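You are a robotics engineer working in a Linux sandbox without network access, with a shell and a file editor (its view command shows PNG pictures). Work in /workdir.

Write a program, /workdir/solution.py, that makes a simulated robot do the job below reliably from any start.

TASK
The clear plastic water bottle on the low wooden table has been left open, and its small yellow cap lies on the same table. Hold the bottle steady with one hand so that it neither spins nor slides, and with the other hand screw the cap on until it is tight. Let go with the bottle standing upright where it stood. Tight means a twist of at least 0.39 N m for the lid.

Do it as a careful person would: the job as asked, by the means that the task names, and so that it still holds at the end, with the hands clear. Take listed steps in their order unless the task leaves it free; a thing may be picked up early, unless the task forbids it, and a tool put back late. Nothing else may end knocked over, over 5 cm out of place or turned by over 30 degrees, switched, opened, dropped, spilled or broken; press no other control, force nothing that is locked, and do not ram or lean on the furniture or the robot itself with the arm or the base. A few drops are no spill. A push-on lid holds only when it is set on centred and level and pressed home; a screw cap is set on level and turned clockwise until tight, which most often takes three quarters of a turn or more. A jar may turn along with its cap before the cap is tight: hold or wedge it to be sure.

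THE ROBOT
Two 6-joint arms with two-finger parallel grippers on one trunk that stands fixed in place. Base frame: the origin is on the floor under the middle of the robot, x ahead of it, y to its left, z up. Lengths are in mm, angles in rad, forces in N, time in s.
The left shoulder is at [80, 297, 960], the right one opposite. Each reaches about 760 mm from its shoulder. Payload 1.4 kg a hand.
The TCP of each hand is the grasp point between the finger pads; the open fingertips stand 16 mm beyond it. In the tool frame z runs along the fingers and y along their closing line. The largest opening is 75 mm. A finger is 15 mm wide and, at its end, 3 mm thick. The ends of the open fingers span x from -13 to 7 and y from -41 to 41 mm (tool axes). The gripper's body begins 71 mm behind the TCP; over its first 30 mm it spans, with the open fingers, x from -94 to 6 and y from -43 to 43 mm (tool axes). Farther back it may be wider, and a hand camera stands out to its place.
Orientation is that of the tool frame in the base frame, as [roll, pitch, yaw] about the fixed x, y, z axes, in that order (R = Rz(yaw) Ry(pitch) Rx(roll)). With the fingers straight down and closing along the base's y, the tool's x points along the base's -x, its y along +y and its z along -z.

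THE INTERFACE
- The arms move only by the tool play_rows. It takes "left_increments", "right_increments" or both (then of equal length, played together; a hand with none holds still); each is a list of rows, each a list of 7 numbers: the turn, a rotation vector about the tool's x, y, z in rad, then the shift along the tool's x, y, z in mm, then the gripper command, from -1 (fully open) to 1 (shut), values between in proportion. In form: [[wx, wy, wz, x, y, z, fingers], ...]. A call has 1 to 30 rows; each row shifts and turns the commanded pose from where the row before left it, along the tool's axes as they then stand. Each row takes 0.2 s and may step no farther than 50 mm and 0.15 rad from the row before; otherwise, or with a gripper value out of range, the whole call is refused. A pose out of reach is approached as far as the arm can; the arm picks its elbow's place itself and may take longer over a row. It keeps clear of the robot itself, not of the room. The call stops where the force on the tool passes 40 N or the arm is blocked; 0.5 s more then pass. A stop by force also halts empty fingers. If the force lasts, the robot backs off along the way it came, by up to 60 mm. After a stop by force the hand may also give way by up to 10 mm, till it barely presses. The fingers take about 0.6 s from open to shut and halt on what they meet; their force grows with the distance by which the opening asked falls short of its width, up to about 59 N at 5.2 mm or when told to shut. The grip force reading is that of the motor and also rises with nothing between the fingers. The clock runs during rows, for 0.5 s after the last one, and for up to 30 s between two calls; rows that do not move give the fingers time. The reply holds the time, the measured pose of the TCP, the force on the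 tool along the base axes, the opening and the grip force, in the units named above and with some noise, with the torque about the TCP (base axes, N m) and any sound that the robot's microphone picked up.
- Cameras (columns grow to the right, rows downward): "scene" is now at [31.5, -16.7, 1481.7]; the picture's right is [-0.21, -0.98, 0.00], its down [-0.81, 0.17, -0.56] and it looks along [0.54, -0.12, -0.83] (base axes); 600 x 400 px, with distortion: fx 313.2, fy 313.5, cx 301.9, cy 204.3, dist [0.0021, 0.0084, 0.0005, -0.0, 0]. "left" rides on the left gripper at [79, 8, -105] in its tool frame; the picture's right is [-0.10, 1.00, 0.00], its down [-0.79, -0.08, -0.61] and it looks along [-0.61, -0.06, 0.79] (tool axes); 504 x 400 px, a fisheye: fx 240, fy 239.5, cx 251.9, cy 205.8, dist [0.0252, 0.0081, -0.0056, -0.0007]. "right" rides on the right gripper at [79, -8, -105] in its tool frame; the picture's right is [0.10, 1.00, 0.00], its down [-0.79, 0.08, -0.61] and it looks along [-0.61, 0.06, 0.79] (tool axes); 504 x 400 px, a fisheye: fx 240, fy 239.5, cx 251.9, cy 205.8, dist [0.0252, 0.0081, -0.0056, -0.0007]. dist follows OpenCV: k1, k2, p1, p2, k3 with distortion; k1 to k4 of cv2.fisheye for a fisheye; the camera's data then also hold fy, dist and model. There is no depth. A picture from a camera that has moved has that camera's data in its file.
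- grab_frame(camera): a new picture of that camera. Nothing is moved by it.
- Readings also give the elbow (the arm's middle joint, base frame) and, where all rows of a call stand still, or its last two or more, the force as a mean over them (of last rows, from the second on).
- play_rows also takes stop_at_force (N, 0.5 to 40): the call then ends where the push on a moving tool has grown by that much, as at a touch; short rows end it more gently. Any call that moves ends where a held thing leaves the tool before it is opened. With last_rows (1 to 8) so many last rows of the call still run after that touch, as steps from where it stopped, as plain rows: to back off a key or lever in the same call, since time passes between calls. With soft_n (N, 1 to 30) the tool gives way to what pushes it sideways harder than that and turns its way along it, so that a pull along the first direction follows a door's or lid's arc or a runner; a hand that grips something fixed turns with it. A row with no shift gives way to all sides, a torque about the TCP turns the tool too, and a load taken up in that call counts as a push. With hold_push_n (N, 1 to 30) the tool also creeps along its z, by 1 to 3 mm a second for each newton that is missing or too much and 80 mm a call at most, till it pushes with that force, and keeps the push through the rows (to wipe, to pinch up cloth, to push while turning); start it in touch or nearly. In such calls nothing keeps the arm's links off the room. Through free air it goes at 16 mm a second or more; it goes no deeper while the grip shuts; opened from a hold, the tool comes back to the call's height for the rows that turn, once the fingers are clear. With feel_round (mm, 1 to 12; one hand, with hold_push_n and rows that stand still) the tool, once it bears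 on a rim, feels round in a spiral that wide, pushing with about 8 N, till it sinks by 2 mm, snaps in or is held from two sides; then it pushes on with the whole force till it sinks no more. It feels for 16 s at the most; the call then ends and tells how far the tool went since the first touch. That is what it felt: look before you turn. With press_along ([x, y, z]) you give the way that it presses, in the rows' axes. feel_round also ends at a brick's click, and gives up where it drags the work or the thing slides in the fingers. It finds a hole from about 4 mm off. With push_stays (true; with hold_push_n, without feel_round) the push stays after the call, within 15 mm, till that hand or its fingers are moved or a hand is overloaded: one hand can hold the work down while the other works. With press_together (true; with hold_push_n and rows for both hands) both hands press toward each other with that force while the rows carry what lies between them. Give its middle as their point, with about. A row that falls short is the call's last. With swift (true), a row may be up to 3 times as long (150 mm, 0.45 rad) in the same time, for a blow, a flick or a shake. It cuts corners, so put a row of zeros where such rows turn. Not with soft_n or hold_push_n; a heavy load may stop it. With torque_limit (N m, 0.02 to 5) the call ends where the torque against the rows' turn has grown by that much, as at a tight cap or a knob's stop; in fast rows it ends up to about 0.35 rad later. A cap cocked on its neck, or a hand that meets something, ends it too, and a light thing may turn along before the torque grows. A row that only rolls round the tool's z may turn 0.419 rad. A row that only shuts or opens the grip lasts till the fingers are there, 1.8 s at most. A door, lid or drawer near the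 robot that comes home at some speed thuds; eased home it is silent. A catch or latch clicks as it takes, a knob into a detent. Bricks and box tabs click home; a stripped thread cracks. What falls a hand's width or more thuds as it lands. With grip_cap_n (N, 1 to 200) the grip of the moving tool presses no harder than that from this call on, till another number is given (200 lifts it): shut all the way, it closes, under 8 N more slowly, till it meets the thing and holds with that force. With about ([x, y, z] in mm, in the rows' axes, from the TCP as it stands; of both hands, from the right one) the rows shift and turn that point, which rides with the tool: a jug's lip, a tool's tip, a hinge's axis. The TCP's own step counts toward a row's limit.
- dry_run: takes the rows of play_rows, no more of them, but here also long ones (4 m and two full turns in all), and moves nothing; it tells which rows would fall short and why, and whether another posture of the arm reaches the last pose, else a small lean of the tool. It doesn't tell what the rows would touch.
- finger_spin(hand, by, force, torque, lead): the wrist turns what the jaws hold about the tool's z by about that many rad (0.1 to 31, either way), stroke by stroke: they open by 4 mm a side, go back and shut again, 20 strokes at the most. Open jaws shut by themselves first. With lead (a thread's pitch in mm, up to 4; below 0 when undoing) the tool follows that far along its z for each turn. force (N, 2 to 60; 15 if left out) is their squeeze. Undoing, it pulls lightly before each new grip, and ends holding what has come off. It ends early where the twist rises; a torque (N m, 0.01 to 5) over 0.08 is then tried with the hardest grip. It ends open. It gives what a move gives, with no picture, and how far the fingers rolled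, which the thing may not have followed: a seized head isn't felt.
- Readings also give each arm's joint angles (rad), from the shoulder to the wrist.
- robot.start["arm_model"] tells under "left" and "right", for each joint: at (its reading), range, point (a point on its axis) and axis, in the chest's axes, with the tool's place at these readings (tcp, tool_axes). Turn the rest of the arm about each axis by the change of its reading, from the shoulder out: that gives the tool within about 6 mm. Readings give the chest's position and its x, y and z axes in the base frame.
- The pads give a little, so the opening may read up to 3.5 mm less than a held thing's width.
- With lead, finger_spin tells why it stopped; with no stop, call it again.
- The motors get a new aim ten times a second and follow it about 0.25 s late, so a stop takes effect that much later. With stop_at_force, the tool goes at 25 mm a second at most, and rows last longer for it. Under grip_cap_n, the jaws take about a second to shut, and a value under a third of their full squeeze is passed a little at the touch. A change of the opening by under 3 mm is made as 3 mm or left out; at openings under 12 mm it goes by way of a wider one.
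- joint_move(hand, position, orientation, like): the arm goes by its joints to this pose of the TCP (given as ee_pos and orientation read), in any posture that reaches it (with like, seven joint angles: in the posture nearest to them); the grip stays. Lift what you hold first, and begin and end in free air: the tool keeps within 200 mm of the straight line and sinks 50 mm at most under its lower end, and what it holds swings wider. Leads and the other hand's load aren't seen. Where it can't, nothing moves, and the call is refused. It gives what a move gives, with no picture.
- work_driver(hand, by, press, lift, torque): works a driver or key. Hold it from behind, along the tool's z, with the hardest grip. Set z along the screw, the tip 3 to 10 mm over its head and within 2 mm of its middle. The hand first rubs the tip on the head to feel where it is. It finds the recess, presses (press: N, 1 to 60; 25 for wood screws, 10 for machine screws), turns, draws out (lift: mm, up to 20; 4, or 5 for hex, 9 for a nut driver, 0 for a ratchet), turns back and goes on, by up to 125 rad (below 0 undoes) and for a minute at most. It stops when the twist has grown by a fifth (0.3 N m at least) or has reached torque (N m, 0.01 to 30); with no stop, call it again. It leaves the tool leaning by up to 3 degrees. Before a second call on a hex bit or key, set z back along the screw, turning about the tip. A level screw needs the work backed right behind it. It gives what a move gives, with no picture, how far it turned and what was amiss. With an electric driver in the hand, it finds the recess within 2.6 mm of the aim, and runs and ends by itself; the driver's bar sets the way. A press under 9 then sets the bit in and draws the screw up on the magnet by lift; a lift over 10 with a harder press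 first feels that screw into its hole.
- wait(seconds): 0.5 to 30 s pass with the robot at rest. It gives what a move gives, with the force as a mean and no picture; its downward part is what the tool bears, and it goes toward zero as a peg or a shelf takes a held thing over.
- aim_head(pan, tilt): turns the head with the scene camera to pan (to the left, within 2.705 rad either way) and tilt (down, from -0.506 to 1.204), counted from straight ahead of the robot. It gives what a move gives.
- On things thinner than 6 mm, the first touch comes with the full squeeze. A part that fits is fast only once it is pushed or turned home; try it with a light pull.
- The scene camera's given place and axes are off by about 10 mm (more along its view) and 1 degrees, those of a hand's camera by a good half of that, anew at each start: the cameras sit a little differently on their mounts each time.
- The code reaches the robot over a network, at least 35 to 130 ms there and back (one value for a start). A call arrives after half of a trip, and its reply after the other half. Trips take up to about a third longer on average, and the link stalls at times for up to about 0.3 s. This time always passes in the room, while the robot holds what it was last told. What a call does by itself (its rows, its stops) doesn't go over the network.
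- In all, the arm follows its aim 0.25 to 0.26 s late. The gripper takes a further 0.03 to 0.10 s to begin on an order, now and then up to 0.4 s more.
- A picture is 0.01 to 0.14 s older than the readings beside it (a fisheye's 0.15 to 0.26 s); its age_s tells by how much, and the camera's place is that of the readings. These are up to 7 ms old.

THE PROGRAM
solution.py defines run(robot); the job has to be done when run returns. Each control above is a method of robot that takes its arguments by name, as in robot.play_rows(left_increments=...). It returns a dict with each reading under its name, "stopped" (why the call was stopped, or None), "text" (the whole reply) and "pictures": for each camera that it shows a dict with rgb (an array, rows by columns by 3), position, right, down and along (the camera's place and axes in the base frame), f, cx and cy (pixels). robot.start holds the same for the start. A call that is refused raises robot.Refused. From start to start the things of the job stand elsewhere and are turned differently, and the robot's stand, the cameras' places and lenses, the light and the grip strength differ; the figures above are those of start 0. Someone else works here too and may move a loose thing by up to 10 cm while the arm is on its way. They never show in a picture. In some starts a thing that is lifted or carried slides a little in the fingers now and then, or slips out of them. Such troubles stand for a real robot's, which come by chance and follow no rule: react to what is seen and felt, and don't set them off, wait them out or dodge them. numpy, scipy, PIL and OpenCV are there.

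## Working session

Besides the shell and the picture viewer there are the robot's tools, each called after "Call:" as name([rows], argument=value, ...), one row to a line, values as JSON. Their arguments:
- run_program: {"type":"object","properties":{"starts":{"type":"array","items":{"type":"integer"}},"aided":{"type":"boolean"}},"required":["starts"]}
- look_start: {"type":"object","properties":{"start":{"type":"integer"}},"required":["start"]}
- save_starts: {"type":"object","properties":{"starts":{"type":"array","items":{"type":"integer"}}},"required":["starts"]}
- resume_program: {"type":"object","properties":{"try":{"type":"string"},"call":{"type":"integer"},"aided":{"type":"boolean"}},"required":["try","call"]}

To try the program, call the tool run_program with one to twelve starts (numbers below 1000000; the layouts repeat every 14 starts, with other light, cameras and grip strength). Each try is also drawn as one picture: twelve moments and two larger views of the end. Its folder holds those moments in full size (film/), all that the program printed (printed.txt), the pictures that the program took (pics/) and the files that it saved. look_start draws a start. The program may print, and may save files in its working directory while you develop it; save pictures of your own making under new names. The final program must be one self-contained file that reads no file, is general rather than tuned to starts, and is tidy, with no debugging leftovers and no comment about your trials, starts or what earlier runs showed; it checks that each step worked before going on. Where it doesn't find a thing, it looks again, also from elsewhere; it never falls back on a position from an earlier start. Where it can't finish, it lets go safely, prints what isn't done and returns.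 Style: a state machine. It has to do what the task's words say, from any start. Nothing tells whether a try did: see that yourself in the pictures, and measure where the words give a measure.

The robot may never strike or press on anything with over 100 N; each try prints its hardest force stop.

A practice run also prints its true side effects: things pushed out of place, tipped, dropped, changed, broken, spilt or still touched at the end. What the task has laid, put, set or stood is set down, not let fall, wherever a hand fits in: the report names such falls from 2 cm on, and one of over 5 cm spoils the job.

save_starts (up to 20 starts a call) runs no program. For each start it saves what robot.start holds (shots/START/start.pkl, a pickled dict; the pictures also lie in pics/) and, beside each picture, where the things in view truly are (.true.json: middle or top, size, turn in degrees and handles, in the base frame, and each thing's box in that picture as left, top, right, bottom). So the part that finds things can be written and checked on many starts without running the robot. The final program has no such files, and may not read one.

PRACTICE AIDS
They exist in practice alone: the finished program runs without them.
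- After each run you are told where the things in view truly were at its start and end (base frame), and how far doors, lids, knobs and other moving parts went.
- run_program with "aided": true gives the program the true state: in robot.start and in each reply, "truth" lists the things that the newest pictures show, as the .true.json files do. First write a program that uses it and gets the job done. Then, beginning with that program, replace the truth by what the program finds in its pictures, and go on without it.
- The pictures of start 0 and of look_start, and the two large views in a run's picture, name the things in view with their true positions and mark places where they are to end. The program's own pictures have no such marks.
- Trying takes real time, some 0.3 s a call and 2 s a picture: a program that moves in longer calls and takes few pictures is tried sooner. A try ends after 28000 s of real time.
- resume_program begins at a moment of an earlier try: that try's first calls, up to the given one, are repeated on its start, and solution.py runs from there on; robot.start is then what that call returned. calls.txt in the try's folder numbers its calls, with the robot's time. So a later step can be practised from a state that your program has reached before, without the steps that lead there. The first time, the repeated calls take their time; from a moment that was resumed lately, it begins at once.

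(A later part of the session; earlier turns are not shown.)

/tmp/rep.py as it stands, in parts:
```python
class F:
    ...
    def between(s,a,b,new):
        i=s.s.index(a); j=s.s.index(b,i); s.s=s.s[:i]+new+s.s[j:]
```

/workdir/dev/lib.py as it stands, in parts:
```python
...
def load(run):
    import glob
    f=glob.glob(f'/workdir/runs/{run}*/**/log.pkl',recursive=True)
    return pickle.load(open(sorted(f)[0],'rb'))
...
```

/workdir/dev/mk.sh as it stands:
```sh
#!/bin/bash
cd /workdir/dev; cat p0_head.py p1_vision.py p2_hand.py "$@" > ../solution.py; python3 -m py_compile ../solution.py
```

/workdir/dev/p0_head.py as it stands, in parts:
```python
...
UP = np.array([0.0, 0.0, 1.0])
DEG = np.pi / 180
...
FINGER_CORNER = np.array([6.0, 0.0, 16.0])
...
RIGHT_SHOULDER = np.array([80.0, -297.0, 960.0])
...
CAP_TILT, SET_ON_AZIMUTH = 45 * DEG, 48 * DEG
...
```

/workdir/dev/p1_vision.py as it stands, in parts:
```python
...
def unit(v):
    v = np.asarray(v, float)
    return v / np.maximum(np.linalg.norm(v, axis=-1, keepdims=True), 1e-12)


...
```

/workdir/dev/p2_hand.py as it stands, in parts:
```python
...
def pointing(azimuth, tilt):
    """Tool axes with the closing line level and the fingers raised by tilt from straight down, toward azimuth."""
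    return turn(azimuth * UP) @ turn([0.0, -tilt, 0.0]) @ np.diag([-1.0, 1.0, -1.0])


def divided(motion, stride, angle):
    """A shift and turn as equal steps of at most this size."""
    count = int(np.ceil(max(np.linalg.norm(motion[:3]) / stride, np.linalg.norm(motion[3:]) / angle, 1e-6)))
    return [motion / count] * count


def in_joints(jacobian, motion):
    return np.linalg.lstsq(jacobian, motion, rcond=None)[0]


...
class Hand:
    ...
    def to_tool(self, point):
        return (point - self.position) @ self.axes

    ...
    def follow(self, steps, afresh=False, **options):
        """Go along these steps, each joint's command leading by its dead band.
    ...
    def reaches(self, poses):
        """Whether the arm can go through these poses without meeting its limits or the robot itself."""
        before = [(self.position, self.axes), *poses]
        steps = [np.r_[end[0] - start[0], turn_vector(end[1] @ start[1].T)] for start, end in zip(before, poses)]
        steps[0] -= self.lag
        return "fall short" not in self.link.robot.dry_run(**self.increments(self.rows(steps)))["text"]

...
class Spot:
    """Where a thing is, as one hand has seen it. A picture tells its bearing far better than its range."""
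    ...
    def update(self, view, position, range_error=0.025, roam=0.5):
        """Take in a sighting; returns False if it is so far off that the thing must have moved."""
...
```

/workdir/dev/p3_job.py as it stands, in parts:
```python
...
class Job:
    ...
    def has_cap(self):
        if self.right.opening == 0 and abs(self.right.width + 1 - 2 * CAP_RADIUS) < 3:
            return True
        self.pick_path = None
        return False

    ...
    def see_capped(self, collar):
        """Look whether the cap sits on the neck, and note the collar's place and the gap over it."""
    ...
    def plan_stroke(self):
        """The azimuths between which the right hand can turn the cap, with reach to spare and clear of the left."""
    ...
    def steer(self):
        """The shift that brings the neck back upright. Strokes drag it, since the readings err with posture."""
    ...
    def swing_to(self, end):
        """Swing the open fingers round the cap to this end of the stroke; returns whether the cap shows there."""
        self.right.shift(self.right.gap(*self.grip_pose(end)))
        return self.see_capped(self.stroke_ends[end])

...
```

```bash
cd /workdir/dev; cat p1_vision.py
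```

```text
# ---------------------------------------------------------------- geometry

def unit(v):
    v = np.asarray(v, float)
    return v / np.maximum(np.linalg.norm(v, axis=-1, keepdims=True), 1e-12)


def turn(rotation_vector):
    return Rotation.from_rotvec(rotation_vector).as_matrix()


def turn_vector(matrix):
    return Rotation.from_matrix(matrix).as_rotvec()


def circle(radius, angles, axis=UP):
    """Points of a circle about the origin, square to an axis that is nearly upright."""
    first = unit(np.cross([0.0, 1.0, 0.0], axis))
    angles = np.asarray(angles)[..., None]
    return radius * (np.cos(angles) * first + np.sin(angles) * np.cross(axis, first))


# ---------------------------------------------------------------- pictures

class View:
    """A picture of a hand's fisheye camera and the pose that it is taken to have."""

    def __init__(self, picture):
        self.rgb = np.ascontiguousarray(picture["rgb"])
        self.origin = np.array(picture["position"], float)
        axes = np.array([picture["right"], picture["down"], picture["along"]], float).T
        self.axes = Rotation.from_matrix(axes).as_matrix()
        self.focal = np.array([picture["f"], picture["fy"]], float)
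        self.centre = np.array([picture["cx"], picture["cy"]], float)
        self.lens = np.r_[np.asarray(picture["dist"], float)[3::-1], 1.0]

    def placed(self, origin, axes):
        view = copy.copy(self)
        view.origin, view.axes = origin, axes
        return view

    def project(self, points):
        local = (np.asarray(points, float) - self.origin) @ self.axes
        side = np.hypot(local[..., 0], local[..., 1]) + 1e-9
        angle = np.arctan2(side, local[..., 2])
        scale = angle * np.polyval(self.lens, angle ** 2) / side
        return local[..., :2] * scale[..., None] * self.focal + self.centre

    def rays(self, pixels):
        flat = (np.asarray(pixels, float) - self.centre) / self.focal
        bent = np.linalg.norm(flat, axis=-1, keepdims=True) + 1e-9
        angle = bent
        for _ in range(6):
            angle = bent / np.polyval(self.lens, angle ** 2)
        return np.concatenate([flat * np.sin(angle) / bent, np.cos(angle)], -1) @ self.axes.T

    def shows(self, pixels, margin=2):
        size = np.array(self.rgb.shape[1::-1])
        inside = np.all((pixels > margin) & (pixels < size - 1 - margin), axis=-1)
        return inside & (np.linalg.norm((pixels - self.centre) / self.focal, axis=-1) < 1.09)

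    @cached_property
    def colours(self):
        return cv2.GaussianBlur(self.rgb.astype(np.float32), (0, 0), 0.6)

    @cached_property
    def shade(self):
        return np.sqrt(self.colours.mean(-1) + 4)

    @cached_property
    def yellow(self):
        """How far blue falls short of green, whatever the brightness."""
        _, green, blue = cv2.split(self.colours)
        return (green - blue) / (green + blue + 20)

    @cached_property
    def green(self):
        red, green, blue = cv2.split(self.colours)
        return (green - np.maximum(red, blue)) / (green + 20)

    @cached_property
    def on_hand(self):
        """The pixels that the camera's own gripper may cover."""
        region = np.zeros(self.rgb.shape[:2], np.uint8)
        corners = [(50, 400), (45, 280), (155, 150), (350, 150), (460, 280), (455, 400)]
        cv2.fillPoly(region, [np.array(corners)], 1)
        region &= (self.colours.max(-1) < 80) & (self.yellow < 0.3)
        region[330:, 110:395] = 1
        return cv2.dilate(region, np.ones((7, 7))) > 0


def sample(image, pixels):
    return ndimage.map_coordinates(image, [pixels[..., 1], pixels[..., 0]], order=1, mode="nearest")


def find_edges(image, pixels, normals, reach):
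    """Along each normal: how far off the steepest rise of the image lies, and how steep it is."""
    steps = np.arange(-reach - 0.5, reach + 0.51, 0.25)
    profiles = sample(image, pixels[:, None] + normals[:, None] * steps[:, None])
    slopes, steps = profiles[:, 4:] - profiles[:, :-4], steps[2:-2]
    steepest = slopes.max(1)
    near = np.abs(steps - steps[slopes.argmax(1)][:, None]) < 2
    weights = np.clip(slopes - 0.5 * steepest[:, None], 0, None) * near
    return (weights * steps).sum(1) / (weights.sum(1) + 1e-9), steepest


def true_axes(view, search):
    """The camera's axes as the room's level and upright edges tell them, and how firmly (inverse covariance)."""
    grey = (255 * (cv2.cvtColor(view.rgb, cv2.COLOR_RGB2GRAY) / 255.0) ** 0.75).astype(np.uint8)
    grey = cv2.resize(grey, None, fx=2, fy=2, interpolation=cv2.INTER_CUBIC)
    found = cv2.createLineSegmentDetector(cv2.LSD_REFINE_STD, 0.6, 0.8, 1.2).detect(grey)[0]
    ends = np.zeros((0, 2, 2)) if found is None else (found.reshape(-1, 2, 2) + 0.5) / 2 - 0.5
    along = ends[:, :1] + (ends[:, 1:] - ends[:, :1]) * np.linspace(0, 1, 7)[:, None]
    hidden = (sample(view.on_hand.astype(np.float32), along) > 0.5) | ~view.shows(along, 0)
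    lengths = np.linalg.norm(ends[:, 0] - ends[:, 1], axis=1)
    keep = (lengths > 12) & (hidden.mean(1) < 0.3)
    if keep.sum() < 15:
        return view.axes, np.zeros((3, 3))
    first, last, lengths = view.rays(ends[keep, 0]), view.rays(ends[keep, 1]), lengths[keep]
    normals, middles = unit(np.cross(first, last)), unit(first + last)
    noise = np.hypot(0.004, 1.2 / lengths ** 1.5)

    def slants(rotations):
        back = np.swapaxes(rotations, -1, -2)
        levers = np.sqrt(np.maximum(1 - (middles @ back) ** 2, 0.02))
        return normals @ back / levers, levers

    grid = np.arange(-search, search + 1e-6, DEG)
    trials = turn(np.stack(np.meshgrid(grid, grid, grid), -1).reshape(-1, 3))
    misses = np.abs(slants(trials)[0]).min(-1) / np.hypot(noise, 0.012)
    rotation = trials[(np.exp(-0.5 * misses ** 2) @ np.minimum(lengths, 80)).argmax()]
    for width in (3, 3, 2.5, 2, 2, 2, 2, 2):
        errors, levers = slants(rotation)
        own = np.arange(len(errors)), np.abs(errors).argmin(1)
        jacobian = np.cross(normals @ rotation.T, np.eye(3)[own[1]]) / levers[own][:, None]
        weights = (noise * (1 + (errors[own] / (width * noise)) ** 2)) ** -2
        firmness = jacobian.T @ (jacobian * weights[:, None])
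        rotation = turn(-np.linalg.solve(firmness + 100 * np.eye(3), jacobian.T @ (weights * errors[own]))) @ rotation
    return rotation @ view.axes, firmness


def camera_shift(view, opening):
    """How far the camera sits off its given place, by the outline of its own fingers. The view is in tool axes."""
    points, tangents = [], []
    for side in (-1, 1):
        corners = (FINGER_OUTLINE + [0, opening / 2, 0]) * [1, side, 1]
        for start, end, count in zip(corners, corners[1:], FINGER_SAMPLES):
            points += [start + (end - start) * (i + 0.5) / count for i in range(count)]
            tangents += [side * unit(end - start)] * count
    points, tangents = np.array(points), np.array(tangents)
    along = unit(view.project(points + tangents) - view.project(points))
    normals = np.stack([-along[:, 1], along[:, 0]], -1)

    across, deep = np.arange(-12, 12.1, 1), np.arange(-27, 27.1, 1.5)
    trials = np.stack(np.meshgrid(across, across, deep), -1).reshape(-1, 3) @ view.axes.T
    pixels = view.project(points - trials[:, None])
    contrast = sample(view.shade, pixels + 1.5 * normals) - sample(view.shade, pixels - 1.5 * normals)
    shift = trials[np.tanh(contrast / 2).mean(1).argmax()]
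    for reach in (3, 2, 2):
        pixels = view.project(points - shift)
        offsets, steepness = find_edges(view.shade, pixels, normals, reach)
        edges, weights = pixels + normals * offsets[:, None], np.clip(steepness / 1.5, 0, 1)
        fit = least_squares(lambda s: ((edges - view.project(points - s)) * normals).sum(1) * weights,
                            shift, loss="soft_l1", f_scale=0.3)
        shift = fit.x
    return shift if np.mean((np.abs(fit.fun) < 0.7) & (weights > 0.3)) > 0.7 else None


def cap_outline(view, centre, axis):
    """Points of the cap, from its middle, that form its outline in the view, and the outward normals there."""
    angles = np.linspace(0, 2 * np.pi, 72, endpoint=False)
    half = CAP_HEIGHT / 2
    rims = ((CAP_RADIUS, -half), (CAP_RADIUS, half - 1.2), (CAP_RADIUS - 1.2, half))
    body = np.vstack([circle(radius, angles, axis) + level * axis for radius, level in rims])
    pixels = view.project(centre + body)
    hull = cv2.convexHull(pixels.astype(np.float32), returnPoints=False).ravel()
    hull = np.r_[hull, hull[0]]
    path = np.r_[0, np.cumsum(np.linalg.norm(np.diff(pixels[hull], axis=0), axis=1))]
    marks = np.linspace(0, path[-1], 80, endpoint=False)
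    points = np.stack([np.interp(marks, path, body[hull, i]) for i in range(3)], -1)
    pixels = view.project(centre + points)
    along = unit(np.roll(pixels, -1, 0) - np.roll(pixels, 1, 0))
    normals = np.stack([along[:, 1], -along[:, 0]], -1)
    return points, normals * np.sign(((pixels - pixels.mean(0)) * normals).sum(1))[:, None]


def near_side(view, centre, axis, angles):
    """Outward directions round an axis, at these angles from the one that faces the camera."""
    toward = view.origin - centre
    return circle(1.0, np.arctan2(toward[1], toward[0]) + np.asarray(angles) * DEG, axis)


def with_normals(view, centre, points, outward):
    return points, unit(view.project(centre + points + outward) - view.project(centre + points))


def skirt_outline(view, centre, axis):
    """The cap's near lower edge, which shows even when fingers hold its sides."""
    points = CAP_RADIUS * near_side(view, centre, axis, np.linspace(-72, 72, 40)) - CAP_HEIGHT / 2 * axis
    return with_normals(view, centre, points, -axis)


def capped_outline(view, centre, axis):
    """The collar's near lower edge and the sides of the cap that sits over it, from the collar's middle."""
    rim = COLLAR_RADIUS * near_side(view, centre, axis, np.linspace(-60, 60, 24)) - COLLAR_WIDTH / 2 * axis
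    graze = np.arccos(CAP_RADIUS / np.linalg.norm((view.origin - centre)[:2])) / DEG
    outward = near_side(view, centre, axis, np.repeat([-graze, graze], 12))
    sides = CAP_RADIUS * outward + np.tile(np.linspace(6.5, 12.5, 12), 2)[:, None] * axis
    return with_normals(view, centre, np.r_[rim, sides], np.r_[np.tile(-axis, (24, 1)), outward])


def fit_outline(view, outline, centre, axis=UP, ways=np.eye(3), hinge=np.zeros(3), reaches=(4, 3, 2, 2)):
    """Fit a yellow thing's outline by moving it along the given ways and tipping it about the hinge.

    Returns its middle, its axis and the share of the outline that was found.
    """
    for reach in reaches:
        points, normals = outline(view, centre, axis)
        pixels = view.project(centre + points)
        offsets, steepness = find_edges(-view.yellow, pixels, normals, reach)
        edges = pixels + normals * offsets[:, None]
        weights = np.clip(steepness / 0.06, 0, 1) * view.shows(pixels)

        def misses(x):
            moved = view.project(centre + x[1:] @ ways + points @ turn(hinge * x[0] * DEG).T)
            return np.r_[((edges - moved) * normals).sum(1) * weights, 0.01 * x]

        fit = least_squares(misses, np.zeros(len(ways) + 1), loss="cauchy", f_scale=0.2 * reach)
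        centre, axis = centre + fit.x[1:] @ ways, turn(hinge * fit.x[0] * DEG) @ axis
    return centre, axis, float(np.mean((np.abs(fit.fun[:len(points)]) < 0.9) & (weights > 0.4)))


def thin_parts(image, size):
    size = int(size) // 2 * 2 + 5
    return cv2.morphologyEx(image, cv2.MORPH_TOPHAT, cv2.getStructuringElement(cv2.MORPH_ELLIPSE, (size, size)))


def collar_scores(view, centres):
    """How much like the bottle's yellow collar the view looks at each of these places (0 to 1)."""
    toward = view.origin - centres
    thin = thin_parts(view.yellow, 2 * COLLAR_WIDTH * view.focal[0] / np.median(np.linalg.norm(toward, axis=1)))
    thin = np.tanh(thin / 0.12)
    ring = circle(1.0, np.arctan2(toward[:, 1], toward[:, 0])[:, None] + np.linspace(-95, 95, 15) * DEG)
    pixels = view.project(centres[:, None] + COLLAR_RADIUS * ring)
    below = view.project(centres[:, None] + (COLLAR_RADIUS + 3) * ring - 3.5 * UP)
    above = view.project(centres[:, None] + (COLLAR_RADIUS - 3) * ring + 4.5 * UP)
    ridge = sample(thin, pixels) - 0.5 * (sample(thin, below) + sample(thin, above))
    return (ridge * view.shows(pixels)).mean(1)


def around_ray(view, point, across, deep):
    """Trial places about a point: close together across the line of sight, and more sparsely along it."""
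    ray = unit(point - view.origin)
    side = unit(np.cross(ray, view.axes[:, 1]))
    step = np.linalg.norm(point - view.origin) / view.focal[0]
    near = np.arange(-across, across + step, 1.3 * step)
    trials = np.stack(np.meshgrid(near, near, np.linspace(-deep, deep, 7)), -1).reshape(-1, 3)
    return point + trials @ np.array([side, np.cross(ray, side), ray])


def fit_collar(view, centre):
    """Fit the side of the collar that faces the camera: its middle, and how well it matches (0 to 1)."""
    centre = np.array(centre, float)
    toward = view.origin - centre
    around = np.repeat(np.linspace(-105, 105, 61) * DEG, 5)
    ring = circle(1.0, np.arctan2(toward[1], toward[0]) + around)
    points = COLLAR_RADIUS * ring + np.tile(np.linspace(-0.4, 0.4, 5) * COLLAR_WIDTH, 61)[:, None] * UP
    facing = np.abs((ring * unit(toward - points)).sum(1)) + 0.15
    shadings = facing * np.array([np.ones_like(around), np.sin(around), np.cos(around), np.sin(2 * around)])
    _, green, blue = cv2.split(view.colours)
    thin = thin_parts(green - blue, 3 * COLLAR_WIDTH * view.focal[0] / np.linalg.norm(toward))
    match = 0.0
    for _ in range(2):
        pixels = view.project(centre + points)
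        if not view.shows(pixels).all():
            return centre, 0.0
        mask = np.zeros(thin.shape, np.uint8)
        mask[tuple(pixels.round().astype(int).T[::-1])] = 1
        rows, columns = np.nonzero(cv2.dilate(mask, cv2.getStructuringElement(cv2.MORPH_ELLIPSE, (9, 9))))
        seen = thin[rows, columns] / (thin[rows, columns].std() + 1e-6)
        xs, ys = np.arange(columns.min(), columns.max() + 1), np.arange(rows.min(), rows.max() + 1)

        def misses(x):
            at = view.project(centre + x[:3] + points)
            in_x, in_y = (np.exp(-0.5 * ((grid - at[:, [i]]) / x[3]) ** 2) for i, grid in enumerate((xs, ys)))
            drawn = ((in_y.T * shadings[:, None]) @ in_x)[:, rows - ys[0], columns - xs[0]]
            basis = np.c_[drawn.T, np.ones(len(seen))]
            return basis @ np.linalg.lstsq(basis, seen, rcond=None)[0] - seen

        fit = least_squares(misses, [0, 0, 0, 1.1], bounds=([-15, -15, -15, 0.5], [15, 15, 15, 2.0]),
                            loss="soft_l1", f_scale=0.4, xtol=1e-3, ftol=1e-4, max_nfev=25)
        centre, match = centre + fit.x[:3], 1 - float(np.mean(fit.fun ** 2))
    return centre, match


def seek_collar(view, guess, across=20.0, deep=15.0):
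    """Find the collar near a guess. Its far side shows through the neck, so a doubtful match is not the last."""
    trials = around_ray(view, guess, across, deep)
    pixels, scores, fits = view.project(trials), collar_scores(view, trials), []
    for _ in range(3):
        fits.append(fit_collar(view, trials[scores.argmax()]))
        if fits[-1][1] > 0.88:
            break
        scores[np.linalg.norm(pixels - pixels[scores.argmax()], axis=1) < 6] = -1
    return max(fits, key=lambda fit: fit[1])


def outline_scores(view, outline, centres):
    """How well a yellow thing's outline shows at each of these places, which lie in about one direction."""
    points, normals = (part[::2] for part in outline(view, centres.mean(0), UP))
    pixels = view.project(centres[:, None] + points)
    outside = np.max([sample(view.yellow, pixels + step * normals) for step in (2, 6, 10)], axis=0)
    return (np.tanh((sample(view.yellow, pixels - 2 * normals) - outside) / 0.2) * view.shows(pixels)).mean(1)


def seek(view, outline, guess, across=20.0, deep=15.0):
    """Find an outline near a guess: its middle, and the share of it that was found."""
    trials = around_ray(view, guess, across, deep)
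    scores = outline_scores(view, outline, trials)
    centre, _, match = fit_outline(view, outline, trials[scores.argmax()], reaches=(3, 2, 2))
    return centre, match if scores.max() > 0.3 else 0.0


def gap_over_collar(view, collar):
    """How much of the clear neck shows between the collar and the cap's lower edge."""
    levels = np.arange(-3, 22, 0.2)
    ring = COLLAR_RADIUS * near_side(view, collar, UP, np.linspace(-35, 35, 15))
    profile = sample(view.yellow, view.project(collar + ring + levels[:, None, None] * UP)).mean(1)
    low, full = profile[levels < 3].argmax(), profile[levels > 3].max()
    share = np.clip((full - profile) / (full - min(profile.min(), 0.1)) * 1.5 - 0.25, 0, 1)
    on_cap = ndimage.maximum_filter1d(share, 25, origin=-12, mode="nearest") < 0.5
    return 0.2 * float(share[low:low + on_cap[low:].argmax() + 10].sum()) if on_cap[low:].any() else np.inf


def on_table_side(points):
    """Whether places lie in front of the robot, where its hands can work."""
    x, y, z = np.moveaxis(points, -1, 0)
    return (x > 200) & (x < 720) & (np.abs(y) < 450) & (z > 250) & (z < 900)


def find_cap(view, before=None):
    """Search the whole picture for the cap. If it was seen before, it is sought at that height and not far off."""
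    blobs = cv2.GaussianBlur(thin_parts(view.yellow * ~view.on_hand, 70), (0, 0), 3)
    rows, columns = np.nonzero((blobs == ndimage.maximum_filter(blobs, 15)) & (blobs > 0.1))
    order = np.argsort(-blobs[rows, columns])[:25]
    best, best_score = None, 0.55
    for ray in view.rays(np.c_[columns, rows][order]):
        places = view.origin + ray * np.geomspace(110, 900, 24)[:, None]
        places = places[on_table_side(places)]
        if before is not None:
            places = places[(np.abs(places[:, 2] - before[2]) < 45) & (np.linalg.norm(places - before, axis=1) < 300)]
        if len(places):
            guess = places[outline_scores(view, cap_outline, places).argmax()]
            trials = around_ray(view, guess, 9.0, 0.1 * np.linalg.norm(guess - view.origin))
            scores = outline_scores(view, cap_outline, trials)
            if scores.max() > best_score:
                best, best_score = trials[scores.argmax()], scores.max()
    if best is None:
        return None
    centre, _, match = fit_outline(view, cap_outline, best, reaches=(3, 2, 2))
    return centre if match > 0.6 and np.linalg.norm(centre - best) < 150 else None


def label_scores(view, collars):
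    """How well the green band at the label's foot shows under each of these places of the collar (0 to 1)."""
    toward = view.origin - collars
    ring = circle(BOTTLE_RADIUS, np.arctan2(toward[:, 1], toward[:, 0])[:, None] + np.linspace(-70, 70, 11) * DEG)
    pixels = view.project(collars[:, None] + ring + (LABEL_BAND_LEVEL - COLLAR_LEVEL) * UP)
    green = np.tanh(cv2.dilate(np.clip(view.green, 0, None), np.ones((7, 3))) / 0.08)
    return (sample(green, pixels) * view.shows(pixels)).mean(1)


def find_bottle(view, level):
    """Search the whole picture for the bottle's collar, which lies at about this height."""
    thin = thin_parts(view.yellow, 6) * ~view.on_hand
    near_yellow = cv2.dilate((thin > 0.08).astype(np.uint8), np.ones((15, 15)))[::3, ::3]
    rays = view.rays(3 * np.argwhere(near_yellow)[:, ::-1])
    found = []
    for distance in np.geomspace(170, 650, 20):
        places = view.origin + rays * distance
        places = places[on_table_side(places) & (np.abs(places[:, 2] - level) < 35)]
        if len(places):
            scores = collar_scores(view, places) * label_scores(view, places)
            found.append((scores.max(), places[scores.argmax()]))
    best, best_score = None, 0.1
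    for _, guess in sorted(found, key=lambda one: -one[0])[:5]:
        trials = around_ray(view, guess, 6.0, 0.06 * np.linalg.norm(guess - view.origin))
        scores = collar_scores(view, trials) * label_scores(view, trials)
        if scores.max() > best_score:
            best, best_score = trials[scores.argmax()], scores.max()
    return best
```

```bash
cd /workdir; ls; ls tries 2>/dev/null | tail -30; cat dev/dbg.py; cat /tmp/s.py /tmp/e.py /tmp/w.py /tmp/rep.py
```

```text
__pycache__
dev
pics
runs
shots
solution.py
start0


# ---- development only
import pickle, traceback
np.set_printoptions(precision=1,suppress=True,linewidth=200)
LOG=[]; TAG=['']; CALLS=[]; EV=[]; TRUTH={}
class Proxy:
    def __init__(s,robot): s._r=robot
    def __getattr__(s,n): return getattr(s._r,n)
    def grab_frame(s,**a):
        r=s._r.grab_frame(**a); TRUTH.clear()
        TRUTH.update({t['name']:(t['centre'],t['yaw'],t['tilt']) for t in r.get('truth') or [] if t['name'] in('lid','water bottle')})
        return r
    def dry_run(s,**a):
        r=s._r.dry_run(**a); EV.append((TAG[0],len(LOG),len(CALLS),'dry',r['text'][:200])); return r
_look=Hand.look
def look(self):
    v=_look(self); r=self.link.readings
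    LOG.append(dict(tag=TAG[0],hand=self.side,view={k:getattr(v,k) for k in('rgb','origin','axes','focal','centre','lens')},p=self.position,R=self.axes,opening=self.opening,
       truth=dict(TRUTH),call=len(CALLS),r={k:x for k,x in r.items() if k not in('pictures','text','arm_model','truth')}))
    EV.append((TAG[0],len(LOG),len(CALLS),'look',(self.side,self.position,dict(TRUTH))))
    return v
Hand.look=look
_call=Link.call
def call(self,control,**a):
    r=_call(self,control,**a)
    CALLS.append((TAG[0],control,a,{k:x for k,x in r.items() if k not in('pictures','arm_model','truth')}))
    odd=[l[:200] for l in r['text'].split('\n') if not l.startswith(('left_','right_','chest','time','right joints','left joints','head'))]
    if odd: EV.append((TAG[0],len(LOG),len(CALLS),'odd',odd))
    return r
Link.call=call
DEPTH=[0]
def traced(f,name):
    def g(*a,**k):
        DEPTH[0]+=1
        try: out=f(*a,**k)
        finally: DEPTH[0]-=1
        if not DEPTH[0]: EV.append((TAG[0],len(LOG),len(CALLS),name,(out,a[0].position.copy()) if name=='update' else out))
        return out
    return g
for n in ('find_cap','find_bottle','seek','seek_collar','fit_collar','fit_outline','gap_over_collar','label_scores'): globals()[n]=traced(globals()[n],n)
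Spot.update=traced(Spot.update,'update'); Hand.settle=traced(Hand.settle,'settle')
SEQ=[]; JOB=[None]
_follow=Hand.follow
def follow(self,steps,afresh=False,**o):
    goal=self.position+np.sum(steps,0)[:3]
    out=_follow(self,steps,afresh,**o); j=JOB[0]
    if afresh: EV.append((TAG[0],len(LOG),len(CALLS),'miss',self.position-goal))
    if TAG[0]=='set_on': EV.append((TAG[0],len(LOG),len(CALLS),'off',(self.to_base(j.held)-j.neck.position)@turn(SET_ON_AZIMUTH*UP)))
    if TAG[0]=='turn_cap': EV.append((TAG[0],len(LOG),len(CALLS),'tq',(round(self.azimuth/DEG),self.reading('wrist_torque')[2],j.left.reading('wrist_torque')[2])))
    return out
Hand.follow=follow
def staged(f):
    def g(self):
        JOB[0]=self; TAG[0]=f.__name__; SEQ.append(f.__name__); out=f(self)
        EV.append((TAG[0],len(LOG),len(CALLS),'END',dict(held=self.held,tilt=self.held_tilt and round(self.held_tilt/DEG,1),turned=round(self.turned/DEG),twist=round(float(self.twist),2),stroke=self.stroke and np.array(self.stroke)/DEG,neck=self.neck and self.neck.position)))
        return out
    g.__name__=f.__name__; return g
for n in ('survey locate_bottle hold_bottle locate_cap take_cap find_neck aim_cap set_on turn_cap regrip check_home let_go put_cap_back stand_down loosen_cap check_neck').split():
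    if hasattr(Job,n): setattr(Job,n,staged(getattr(Job,n)))
def run(robot):
    for x in (LOG,CALLS,EV,SEQ): x.clear()
    try: Job(Proxy(robot)).run()
    finally:
        print(' '.join(SEQ).replace('turn_cap regrip','T').replace('aim_cap set_on','S').replace('survey locate_bottle hold_bottle locate_cap take_cap find_neck','..'))
        pickle.dump(LOG,open('log.pkl','wb')); pickle.dump(EV,open('ev.pkl','wb'))
        pickle.dump(({k:x for k,x in robot.start.items() if k!='pictures'},CALLS),open('calls.pkl','wb'))
import sys,pickle,glob,numpy as np
np.set_printoptions(precision=0,suppress=True,linewidth=250)
for f in sorted(glob.glob(f'/workdir/runs/{sys.argv[1]}*/ev.pkl')):
    EV=pickle.load(open(f,'rb')); looks=[(tag,x[2]) for tag,nl,nc,k,x in EV if k=='look']
    B=[(t,np.array(x['water bottle'][0]),x['water bottle'][1],x['water bottle'][2]) for t,x in looks if 'water bottle' in x]
    s=f.split('/')[-2]; last=B[0]
    for b in B:
        if np.linalg.norm((b[1]-last[1])[:2])>2.3 or abs((b[2]-last[2]+180)%360-180)>2: s+=f' {b[0][:6]}{(b[1]-B[0][1])[:2]}{b[2]-B[0][2]:.0f}'; last=b
    s+=f' tilt{max(b[3] for b in B):.0f}'
    K=[(t,np.array(x['lid'][0])) for t,x in looks if 'lid' in x and t in('survey','locate_bottle','hold_bottle','locate_cap','take_cap')]
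    if K and max(np.linalg.norm(k[1]-K[0][1]) for k in K)>3: s+=' CAPMOVED'
    rel=[(x['lid'][1]-x['water bottle'][1]) for t,x in looks if t in('set_on','regrip','check_home') and 'lid' in x and 'water bottle' in x and x['lid'][0][2]<665]
    s+=f' turned{-np.degrees(np.unwrap(np.radians(rel)))[-1]+rel[0]:.0f}' if rel else ''
    E=[(t,x) for t,nl,nc,k,x in EV if k=='END']
    s+=f" tw{E[-1][1]['twist']} gap{[round(x,1) for t,nl,nc,k,x in EV if k=='gap_over_collar' and t in('set_on','check_home')]} stroke{E[-1][1]['stroke']}"
    H=[x['held'] for t,x in E if t in('take_cap','aim_cap') and x['held'] is not None]
    if len(H)>1: s+=' dheld'+str(np.round(H[1]-H[0],1).tolist())
    s+=' settle>3:'+str([round(x,1) for t,nl,nc,k,x in EV if k=='settle' and x>3])
    s+=' '+' '.join(sorted({w[:60] for t,nl,nc,k,x in EV if k=='odd' for w in x}))
    print(s)
import sys,pickle,glob,numpy as np
np.set_printoptions(precision=1,suppress=True,linewidth=250)
def f(x):
    if isinstance(x,(float,np.floating)): return f'{x:.2f}'
    if isinstance(x,np.ndarray): return str(x) if x.size>1 else f'{x.ravel()[0]:.2f}'
    if isinstance(x,(tuple,list)): return '('+' '.join(f(y) for y in x).replace('.00','')+')'
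    if isinstance(x,dict): return ' '.join(f'{k}={f(v)}' for k,v in x.items() if v is not None)
    return str(x)
EV=pickle.load(open(glob.glob(f'/workdir/runs/{sys.argv[1]}/ev.pkl')[0],'rb'))
tags=sys.argv[2].split(',') if len(sys.argv)>2 else None
line=''
for tag,nl,nc,kind,x in EV:
    if tags and tag not in tags: continue
    if kind=='dry' and 'fall short' not in x: continue
    if kind in('look','END'): print(line); line=f'{tag} L{nl-1} c{nc} '
    line+=f' {kind}:{f(x)}'
print(line)
import sys,pickle,numpy as np,cv2
ims=[]
for a in sys.argv[1:]:
    run,i=a.split(':'); l=pickle.load(open(f'/workdir/runs/{run}/log.pkl','rb'))[int(i)]; ims.append(l['view']['rgb'])
while len(ims)%2: ims.append(ims[0]*0)
cv2.imwrite('/tmp/a.png',np.vstack([np.hstack(ims[i:i+2]) for i in range(0,len(ims),2)])[...,::-1])
class F:
    def __init__(s,n): s.n='/workdir/dev/'+n; s.s=open(s.n).read()
    def __enter__(s): return s
    def __exit__(s,t,*a):
        if t is None: open(s.n,'w').write(s.s)
    def __call__(s,a,b):
        assert s.s.count(a)==1,(a,s.s.count(a)); s.s=s.s.replace(a,b)
    def between(s,a,b,new):
        i=s.s.index(a); j=s.s.index(b,i); s.s=s.s[:i]+new+s.s[j:]
```

```bash
cd /workdir; ls runs | tail -40 | tr '\n' ' '; python3 /tmp/e.py 019_start2005 find_neck,aim_cap | cut -c1-260; echo; python3 - <<'E'
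import pickle,glob,numpy as np
np.set_printoptions(precision=1,suppress=True,linewidth=250)
for f in sorted(glob.glob('/workdir/runs/0[12]*/ev.pkl')):
    EV=pickle.load(open(f,'rb'))
    m=[round(x[1],2) for t,nl,nc,k,x in EV if t=='find_neck' and k=='seek_collar']
    if m and (len(m)>2 or min(m)<0.85): print(f.split('/')[-2],m)
E
```

```text
021_start4200 021_start4201 021_start4202 021_start4204 021_start4205 021_start4206 021_start4207 021_start4208 021_start4209 021_start4210 021_start4212 021_start4213 022_start4200 022_start4201 022_start4206 022_start4207 022_start4208 022_start4209 022_start4212 022_start4213 023_start4200 023_start4201 023_start4203 023_start4207 023_start4208 023_start4209 023_start4212 023_start4213 024_start1010 024_start2005 024_start2007 024_start2011 024_start2016 024_start3022 024_start4201 024_start4209 025_start101 025_start17 025_start2005 025_start4203  miss:[-0.4  0.8  1.4]
find_neck L11 c43  look:(right [480.  173.5 765.3] ) seek_collar:([498.3 170.3 644.6] 0.65)
find_neck L11 c43  END:held=[ 2.1 -0.  14.5] tilt=45.00 twist=0.00 neck=[486.5 178.9 651.8] miss:[-1.5  2.4  0.7]
find_neck L12 c45  look:(right [479.1 174.6 763.9] ) seek_collar:([470.1 175.6 671.8] 0.68)
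find_neck L12 c45  END:held=[ 2.1 -0.  14.5] tilt=45.00 twist=0.00 neck=[486.5 178.9 651.8] miss:[-0.7  0.3 -1.8]
find_neck L13 c47  look:(right [480.  172.7 761.9] ) seek_collar:([495.2 204.7 634.2] 0.70)
find_neck L13 c47  END:held=[ 2.1 -0.  14.5] tilt=45.00 twist=0.00 neck=[486.5 178.9 651.8] miss:[-0.6  0.2 -1.7]
find_neck L14 c49  look:(right [480.1 172.6 761.9] ) seek_collar:([494.4 203.8 635.1] 0.72) update:(True [492.7 201.5 637.6]) miss:[-2.9 -4.3 -8.5]
find_neck L15 c51  look:(right [485.7 192.9 710. ] ) seek_collar:([523.6 190.5 642.2] 0.71) update:(False [523.6 190.5 642.2])
find_neck L15 c51  END:held=[ 2.1 -0.  14.5] tilt=45.00 twist=0.00 neck=[523.6 190.5 642.2] miss:[-1.5 -1.2 -4.7]
find_neck L16 c53  look:(right [476.2 167.9 753.6] ) seek_collar:([498.8 167.  647.6] 0.75) update:(True [498.7 166.9 647.7]) miss:[0.1 1.1 1.5]
find_neck L17 c55  look:(right [493.6 160.5 726.3] ) seek_collar:([501.7 171.4 640.9] 0.79) update:(True [500.4 169.5 643.1]) miss:[-0.1  0.  -0.9]
find_neck L18 c57  look:(right [495.1 163.9 694.8] ) seek_collar:([503.4 175.  639.3] 0.92) update:(True [501.3 172.  641.2]) dry:right hand would fall short: row 1, 2 (row 1: the arm is stretched; short by 6.0 mm and 0.087 rad; no clear posture reaches the la
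find_neck L18 c57  END:held=[ 2.1 -0.  14.5] tilt=45.00 twist=0.00 stroke=[66. 20.] neck=[501.3 172.  641.2] settle:1.32
aim_cap L19 c61  look:(right [491.6 162.  676.9] ) seek_collar:([503.3 176.9 639.3] 0.93) update:(True [501.3 173.7 640.6]) fit_outline:([497.5 168.6 666.2] [0. 0. 1.] 1) settle:1.23
aim_cap L20 c63  look:(right [491.2 162.6 675.5] ) seek_collar:([501.6 176.1 639.9] 0.92) update:(True [501.1 174.6 640.4]) fit_outline:([497.1 169.2 664.5] [0. 0. 1.] 0.93)
aim_cap L20 c63  END:held=[ 1.5 -0.  14. ] tilt=45.00 twist=0.00 stroke=[66. 20.] neck=[501.1 174.6 640.4]

014_start10 [0.94, 0.94, 0.92]
014_start3 [0.72, 0.92, 0.94]
015_start0 [0.83, 0.91, 0.92]
015_start1 [0.83, 0.93, 0.94]
015_start2 [0.93, 0.93, 0.92]
015_start3 [0.7, 0.91, 0.92]
015_start4 [0.91, 0.92, 0.93]
015_start5 [0.89, 0.82, 0.9]
016_start12 [0.76, 0.93, 0.92]
016_start6 [0.85, 0.85, 0.9]
016_start7 [0.91, 0.95, 0.92]
016_start8 [0.86, 0.93, 0.94]
016_start9 [0.8, 0.93, 0.95]
017_start11 [0.93, 0.91, 0.92]
017_start12 [0.78, 0.88, 0.94]
017_start3 [0.71, 0.85, 0.89]
017_start8 [0.92, 0.93, 0.93]
018_start101 [0.8, 0.92, 0.92]
018_start1010 [0.9, 0.93, 0.93]
018_start202 [0.89, 0.91, 0.92]
018_start303 [0.78, 0.9, 0.94]
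018_start404 [0.91, 0.9, 0.92]
018_start505 [0.84, 0.92, 0.95]
018_start606 [0.95, 0.93, 0.95]
018_start707 [0.77, 0.84, 0.89]
018_start808 [0.93, 0.93, 0.95]
018_start909 [0.81, 0.94, 0.91]
019_start2001 [0.89, 0.92, 0.91]
019_start2003 [0.75, 0.93, 0.93]
019_start2005 [0.65, 0.68, 0.7, 0.72, 0.71, 0.75, 0.79, 0.92]
019_start2007 [0.9, 0.91, 0.93]
019_start2009 [0.92, 0.89, 0.92]
019_start2011 [0.87, 0.89, 0.94]
019_start2014 [0.88, 0.91, 0.94]
019_start2016 [0.92, 0.9, 0.92]
019_start2018 [0.95, 0.92, 0.91]
019_start2020 [0.93, 0.89, 0.91]
021_start4210 [0.94, 0.92, 0.89, 0.89]
023_start4201 [0.92, 0.93, 0.9, 0.89, 0.95, 0.95]
025_start101 [0.82, 0.94]
025_start17 [0.78, 0.87]
```

```bash
cd /workdir; python3 /tmp/w.py 019_start2005:11 019_start2005:13 019_start2005:16 025_start2005:11 025_start17:11 025_start17:12; python3 /tmp/e.py 025_start2005 find_neck | cut -c1-260;  python3 /tmp/e.py 025_start17 find_neck | cut -c1-260
```

```text
 miss:[-1.6 -0.4 -0.2]
find_neck L11 c36  look:(right [479.5 173.  721.7] water bottle=((492 176 557) 158 0) lid=((478 182 719) -156 2)) seek_collar:([498.9 171.6 641.9] 0.92) update:(True [498.6 171.4 642.2]) miss:[-1.7 -1.1 -1.7]
find_neck L12 c38  look:(right [491.5 164.1 690.9] water bottle=((492 176 557) 158 0) lid=((488 174 688) -155 1)) seek_collar:([504.7 174.2 639.2] 0.91) update:(True [502.7 172.8 640.2])
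find_neck L12 c38  END:held=[ 2.5 -0.  14.5] tilt=45.00 turned=0 twist=0.00 neck=[502.7 172.8 640.2]
 miss:[0.4 0.1 1.5]
find_neck L11 c41  look:(right [481.7 173.8 723. ] water bottle=((492 176 556) 158 0) lid=((480 183 719) -153 1)) seek_collar:([496.4 170.6 644. ] 0.78) update:(True [496.2 170.5 644.1]) miss:[-0.2 -1.4 -0.5]
find_neck L12 c43  look:(right [491.1 163.6 694.3] water bottle=((492 176 556) 158 0) lid=((487 174 690) -152 0)) seek_collar:([501.9 173.3 640.5] 0.87) update:(True [500.1 171.9 641.6])
find_neck L12 c43  END:held=[ 3.5  0.  14.2] tilt=45.00 turned=0 twist=0.00 neck=[500.1 171.9 641.6]
```

View /tmp/a.png

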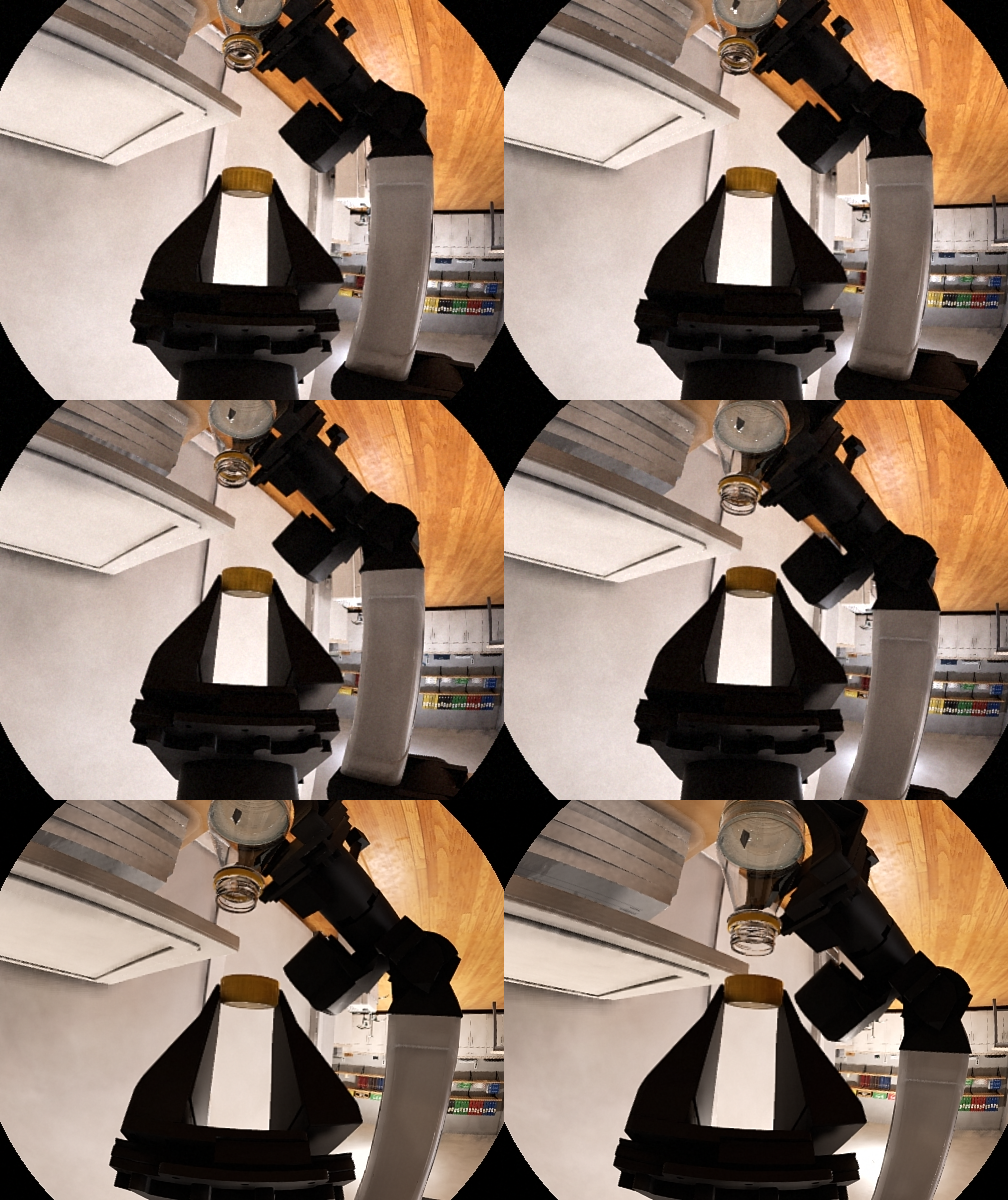

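```bash
cd /workdir/dev; for f in p0_head p1_vision p2_hand p3_job; do cp $f.py ${f}_v4.bak; done
python3 - <<'E'
import sys; sys.path.insert(0,'/tmp'); from rep import F
with F('p2_hand.py') as r:
    r('''            # Slowly in every joint, since the arm overshoots a quick step, most of all when it is stretched.
            count = int(np.clip(np.abs(in_joints(self.jacobian, gap)).max() / (0.5 * DEG), 4, 20))
            if self.follow(divided(gap / count, 5.0, 0.1) * count):
''','''            if self.follow(divided(gap / 4, 5.0, 0.1) * 4):  # slowly, since the arm overshoots a quick step
''')
with F('p0_head.py') as r:
    r('''CAP_TILT, SET_ON_AZIMUTH = 45 * DEG, 48 * DEG
''','''CAP_TILT, SET_ON_AZIMUTH = 45 * DEG, 48 * DEG
FAR_TILT = 55 * DEG  # for turning the cap of a bottle that stands far off: it keeps the elbow bent
''')
with F('p3_job.py') as r:
    r('''    MOST_VISITS = {"aim_cap": 16, "set_on": 12, "turn_cap": 40, "regrip": 50, "loosen_cap": 20, "check_home": 3}
''','''    MOST_VISITS = {"find_neck": 14, "aim_cap": 16, "set_on": 12, "turn_cap": 40, "regrip": 50, "loosen_cap": 20,
                   "check_home": 3}
''')
    r('''        self.stroke = self.stroke_ends = None  # azimuths of a stroke, and the collar as it is seen from them
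''','''        self.stroke = self.stroke_ends = None  # azimuths of a stroke, and the collar as it is seen from them
        self.stroke_tilt = CAP_TILT
''')
    r('''        hand = self.right
        self.neck = Spot(self.bottle.position, 20.0)
        azimuth = SET_ON_AZIMUTH + (0, 10, -8)[(self.visits["find_neck"] - 1) % 3] * DEG
''','''        hand, retries = self.right, self.visits["find_neck"] - 1
        self.neck = Spot(self.bottle.position, 20.0)
        azimuth = SET_ON_AZIMUTH + (0, 10, -8)[retries % 3] * DEG
''')
    r('''            if match < 0.75 or not self.neck.update(view, place):
                return self.find_neck
        return self.aim_cap
''','''            if match < max(0.75 - 0.03 * retries, 0.62) or not self.neck.update(view, place):
                return self.find_neck
        return self.aim_cap
''')
    r('''        seen = [self.right.azimuth < self.stroke[1] + 5 * DEG and self.see_capped(self.stroke_ends[1]),
                self.swing_to(0)]
''','''        seen = [self.right.azimuth < self.stroke[1] + 5 * DEG and self.see_stroke_end(), self.swing_to(0)]
''')
    r('''    def cap_pose(self, place, azimuth):
''','''    def see_stroke_end(self):
        """See the cap from the end of the stroke, always in the same posture."""
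        if abs(self.held_tilt - self.stroke_tilt) > 3 * DEG:
            return self.swing_to(1)
        return self.see_capped(self.stroke_ends[1])

    def cap_pose(self, place, azimuth):
''')
    r('''        self.stroke, self.upright, self.drag = self.plan_stroke(), None, np.zeros(3)
''','''        self.stroke_tilt, self.stroke = self.plan_stroke()
        self.upright, self.drag = None, np.zeros(3)
''')
    r.between('''    def plan_stroke(self):''','''    def steer(self):''','''    def plan_stroke(self):
        """The tilt and the azimuths for turning the cap, with reach to spare and clear of the left hand."""
        place, outward = self.neck.position + 8 * UP, unit(self.neck.position - RIGHT_SHOULDER)

        def free(azimuth, tilt, spare):
            axes = pointing(azimuth * DEG, tilt)
            return self.right.reaches([(at - axes @ FINGER_CORNER, axes) for at in (place, place + spare)])

        tilt = CAP_TILT if free(82, CAP_TILT, 20 * outward) else FAR_TILT
        first = next((a for a in (80, 72, 66, 60) if free(a + 2, tilt, 8 * outward)), 55)
        last = next((a for a in (20, 25, 30, 35, 40)
                     if all(free(a - 3, each, np.array([-4, 8, 8])) for each in {tilt, self.held_tilt})), 45)
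        return tilt, (first * DEG, last * DEG)

''')
    r('''        axes = pointing(self.stroke[end], CAP_TILT)
''','''        axes = pointing(self.stroke[end], self.stroke_tilt)
''')
    r('''        self.held = hand.to_tool(middle) * [1, 0, 1]
        return self.has_cap()
''','''        self.held, self.held_tilt = hand.to_tool(middle) * [1, 0, 1], self.stroke_tilt
        return self.has_cap()
''')
E
python3 - <<'E'
import numpy as np
from scipy.spatial.transform import Rotation as R
# old: cap_pose(neck+6UP) with held ~[2,0,14.3] at 45deg ; new: corner at neck+8UP
ax=R.from_rotvec([0,-np.pi/4,0]).as_matrix()@np.diag([-1,1,-1.])
print(np.array([0,0,6])-ax@[2,0,14.3], np.array([0,0,8])-ax@[6,0,16])
E
./mk.sh p3_job.py dbg.py
```

```text
[-8.69741341  0.         17.52584053] [-7.07106781  0.         23.55634919]
```

```bash
cd /workdir/dev; sed -i 's/place, outward = self.neck.position + 8 \* UP,/place, outward = self.neck.position + 2 * UP,/' p3_job.py; ./mk.sh p3_job.py dbg.py; grep -n "place, outward" p3_job.py
```

```text
381:        place, outward = self.neck.position + 2 * UP, unit(self.neck.position - RIGHT_SHOULDER)
```

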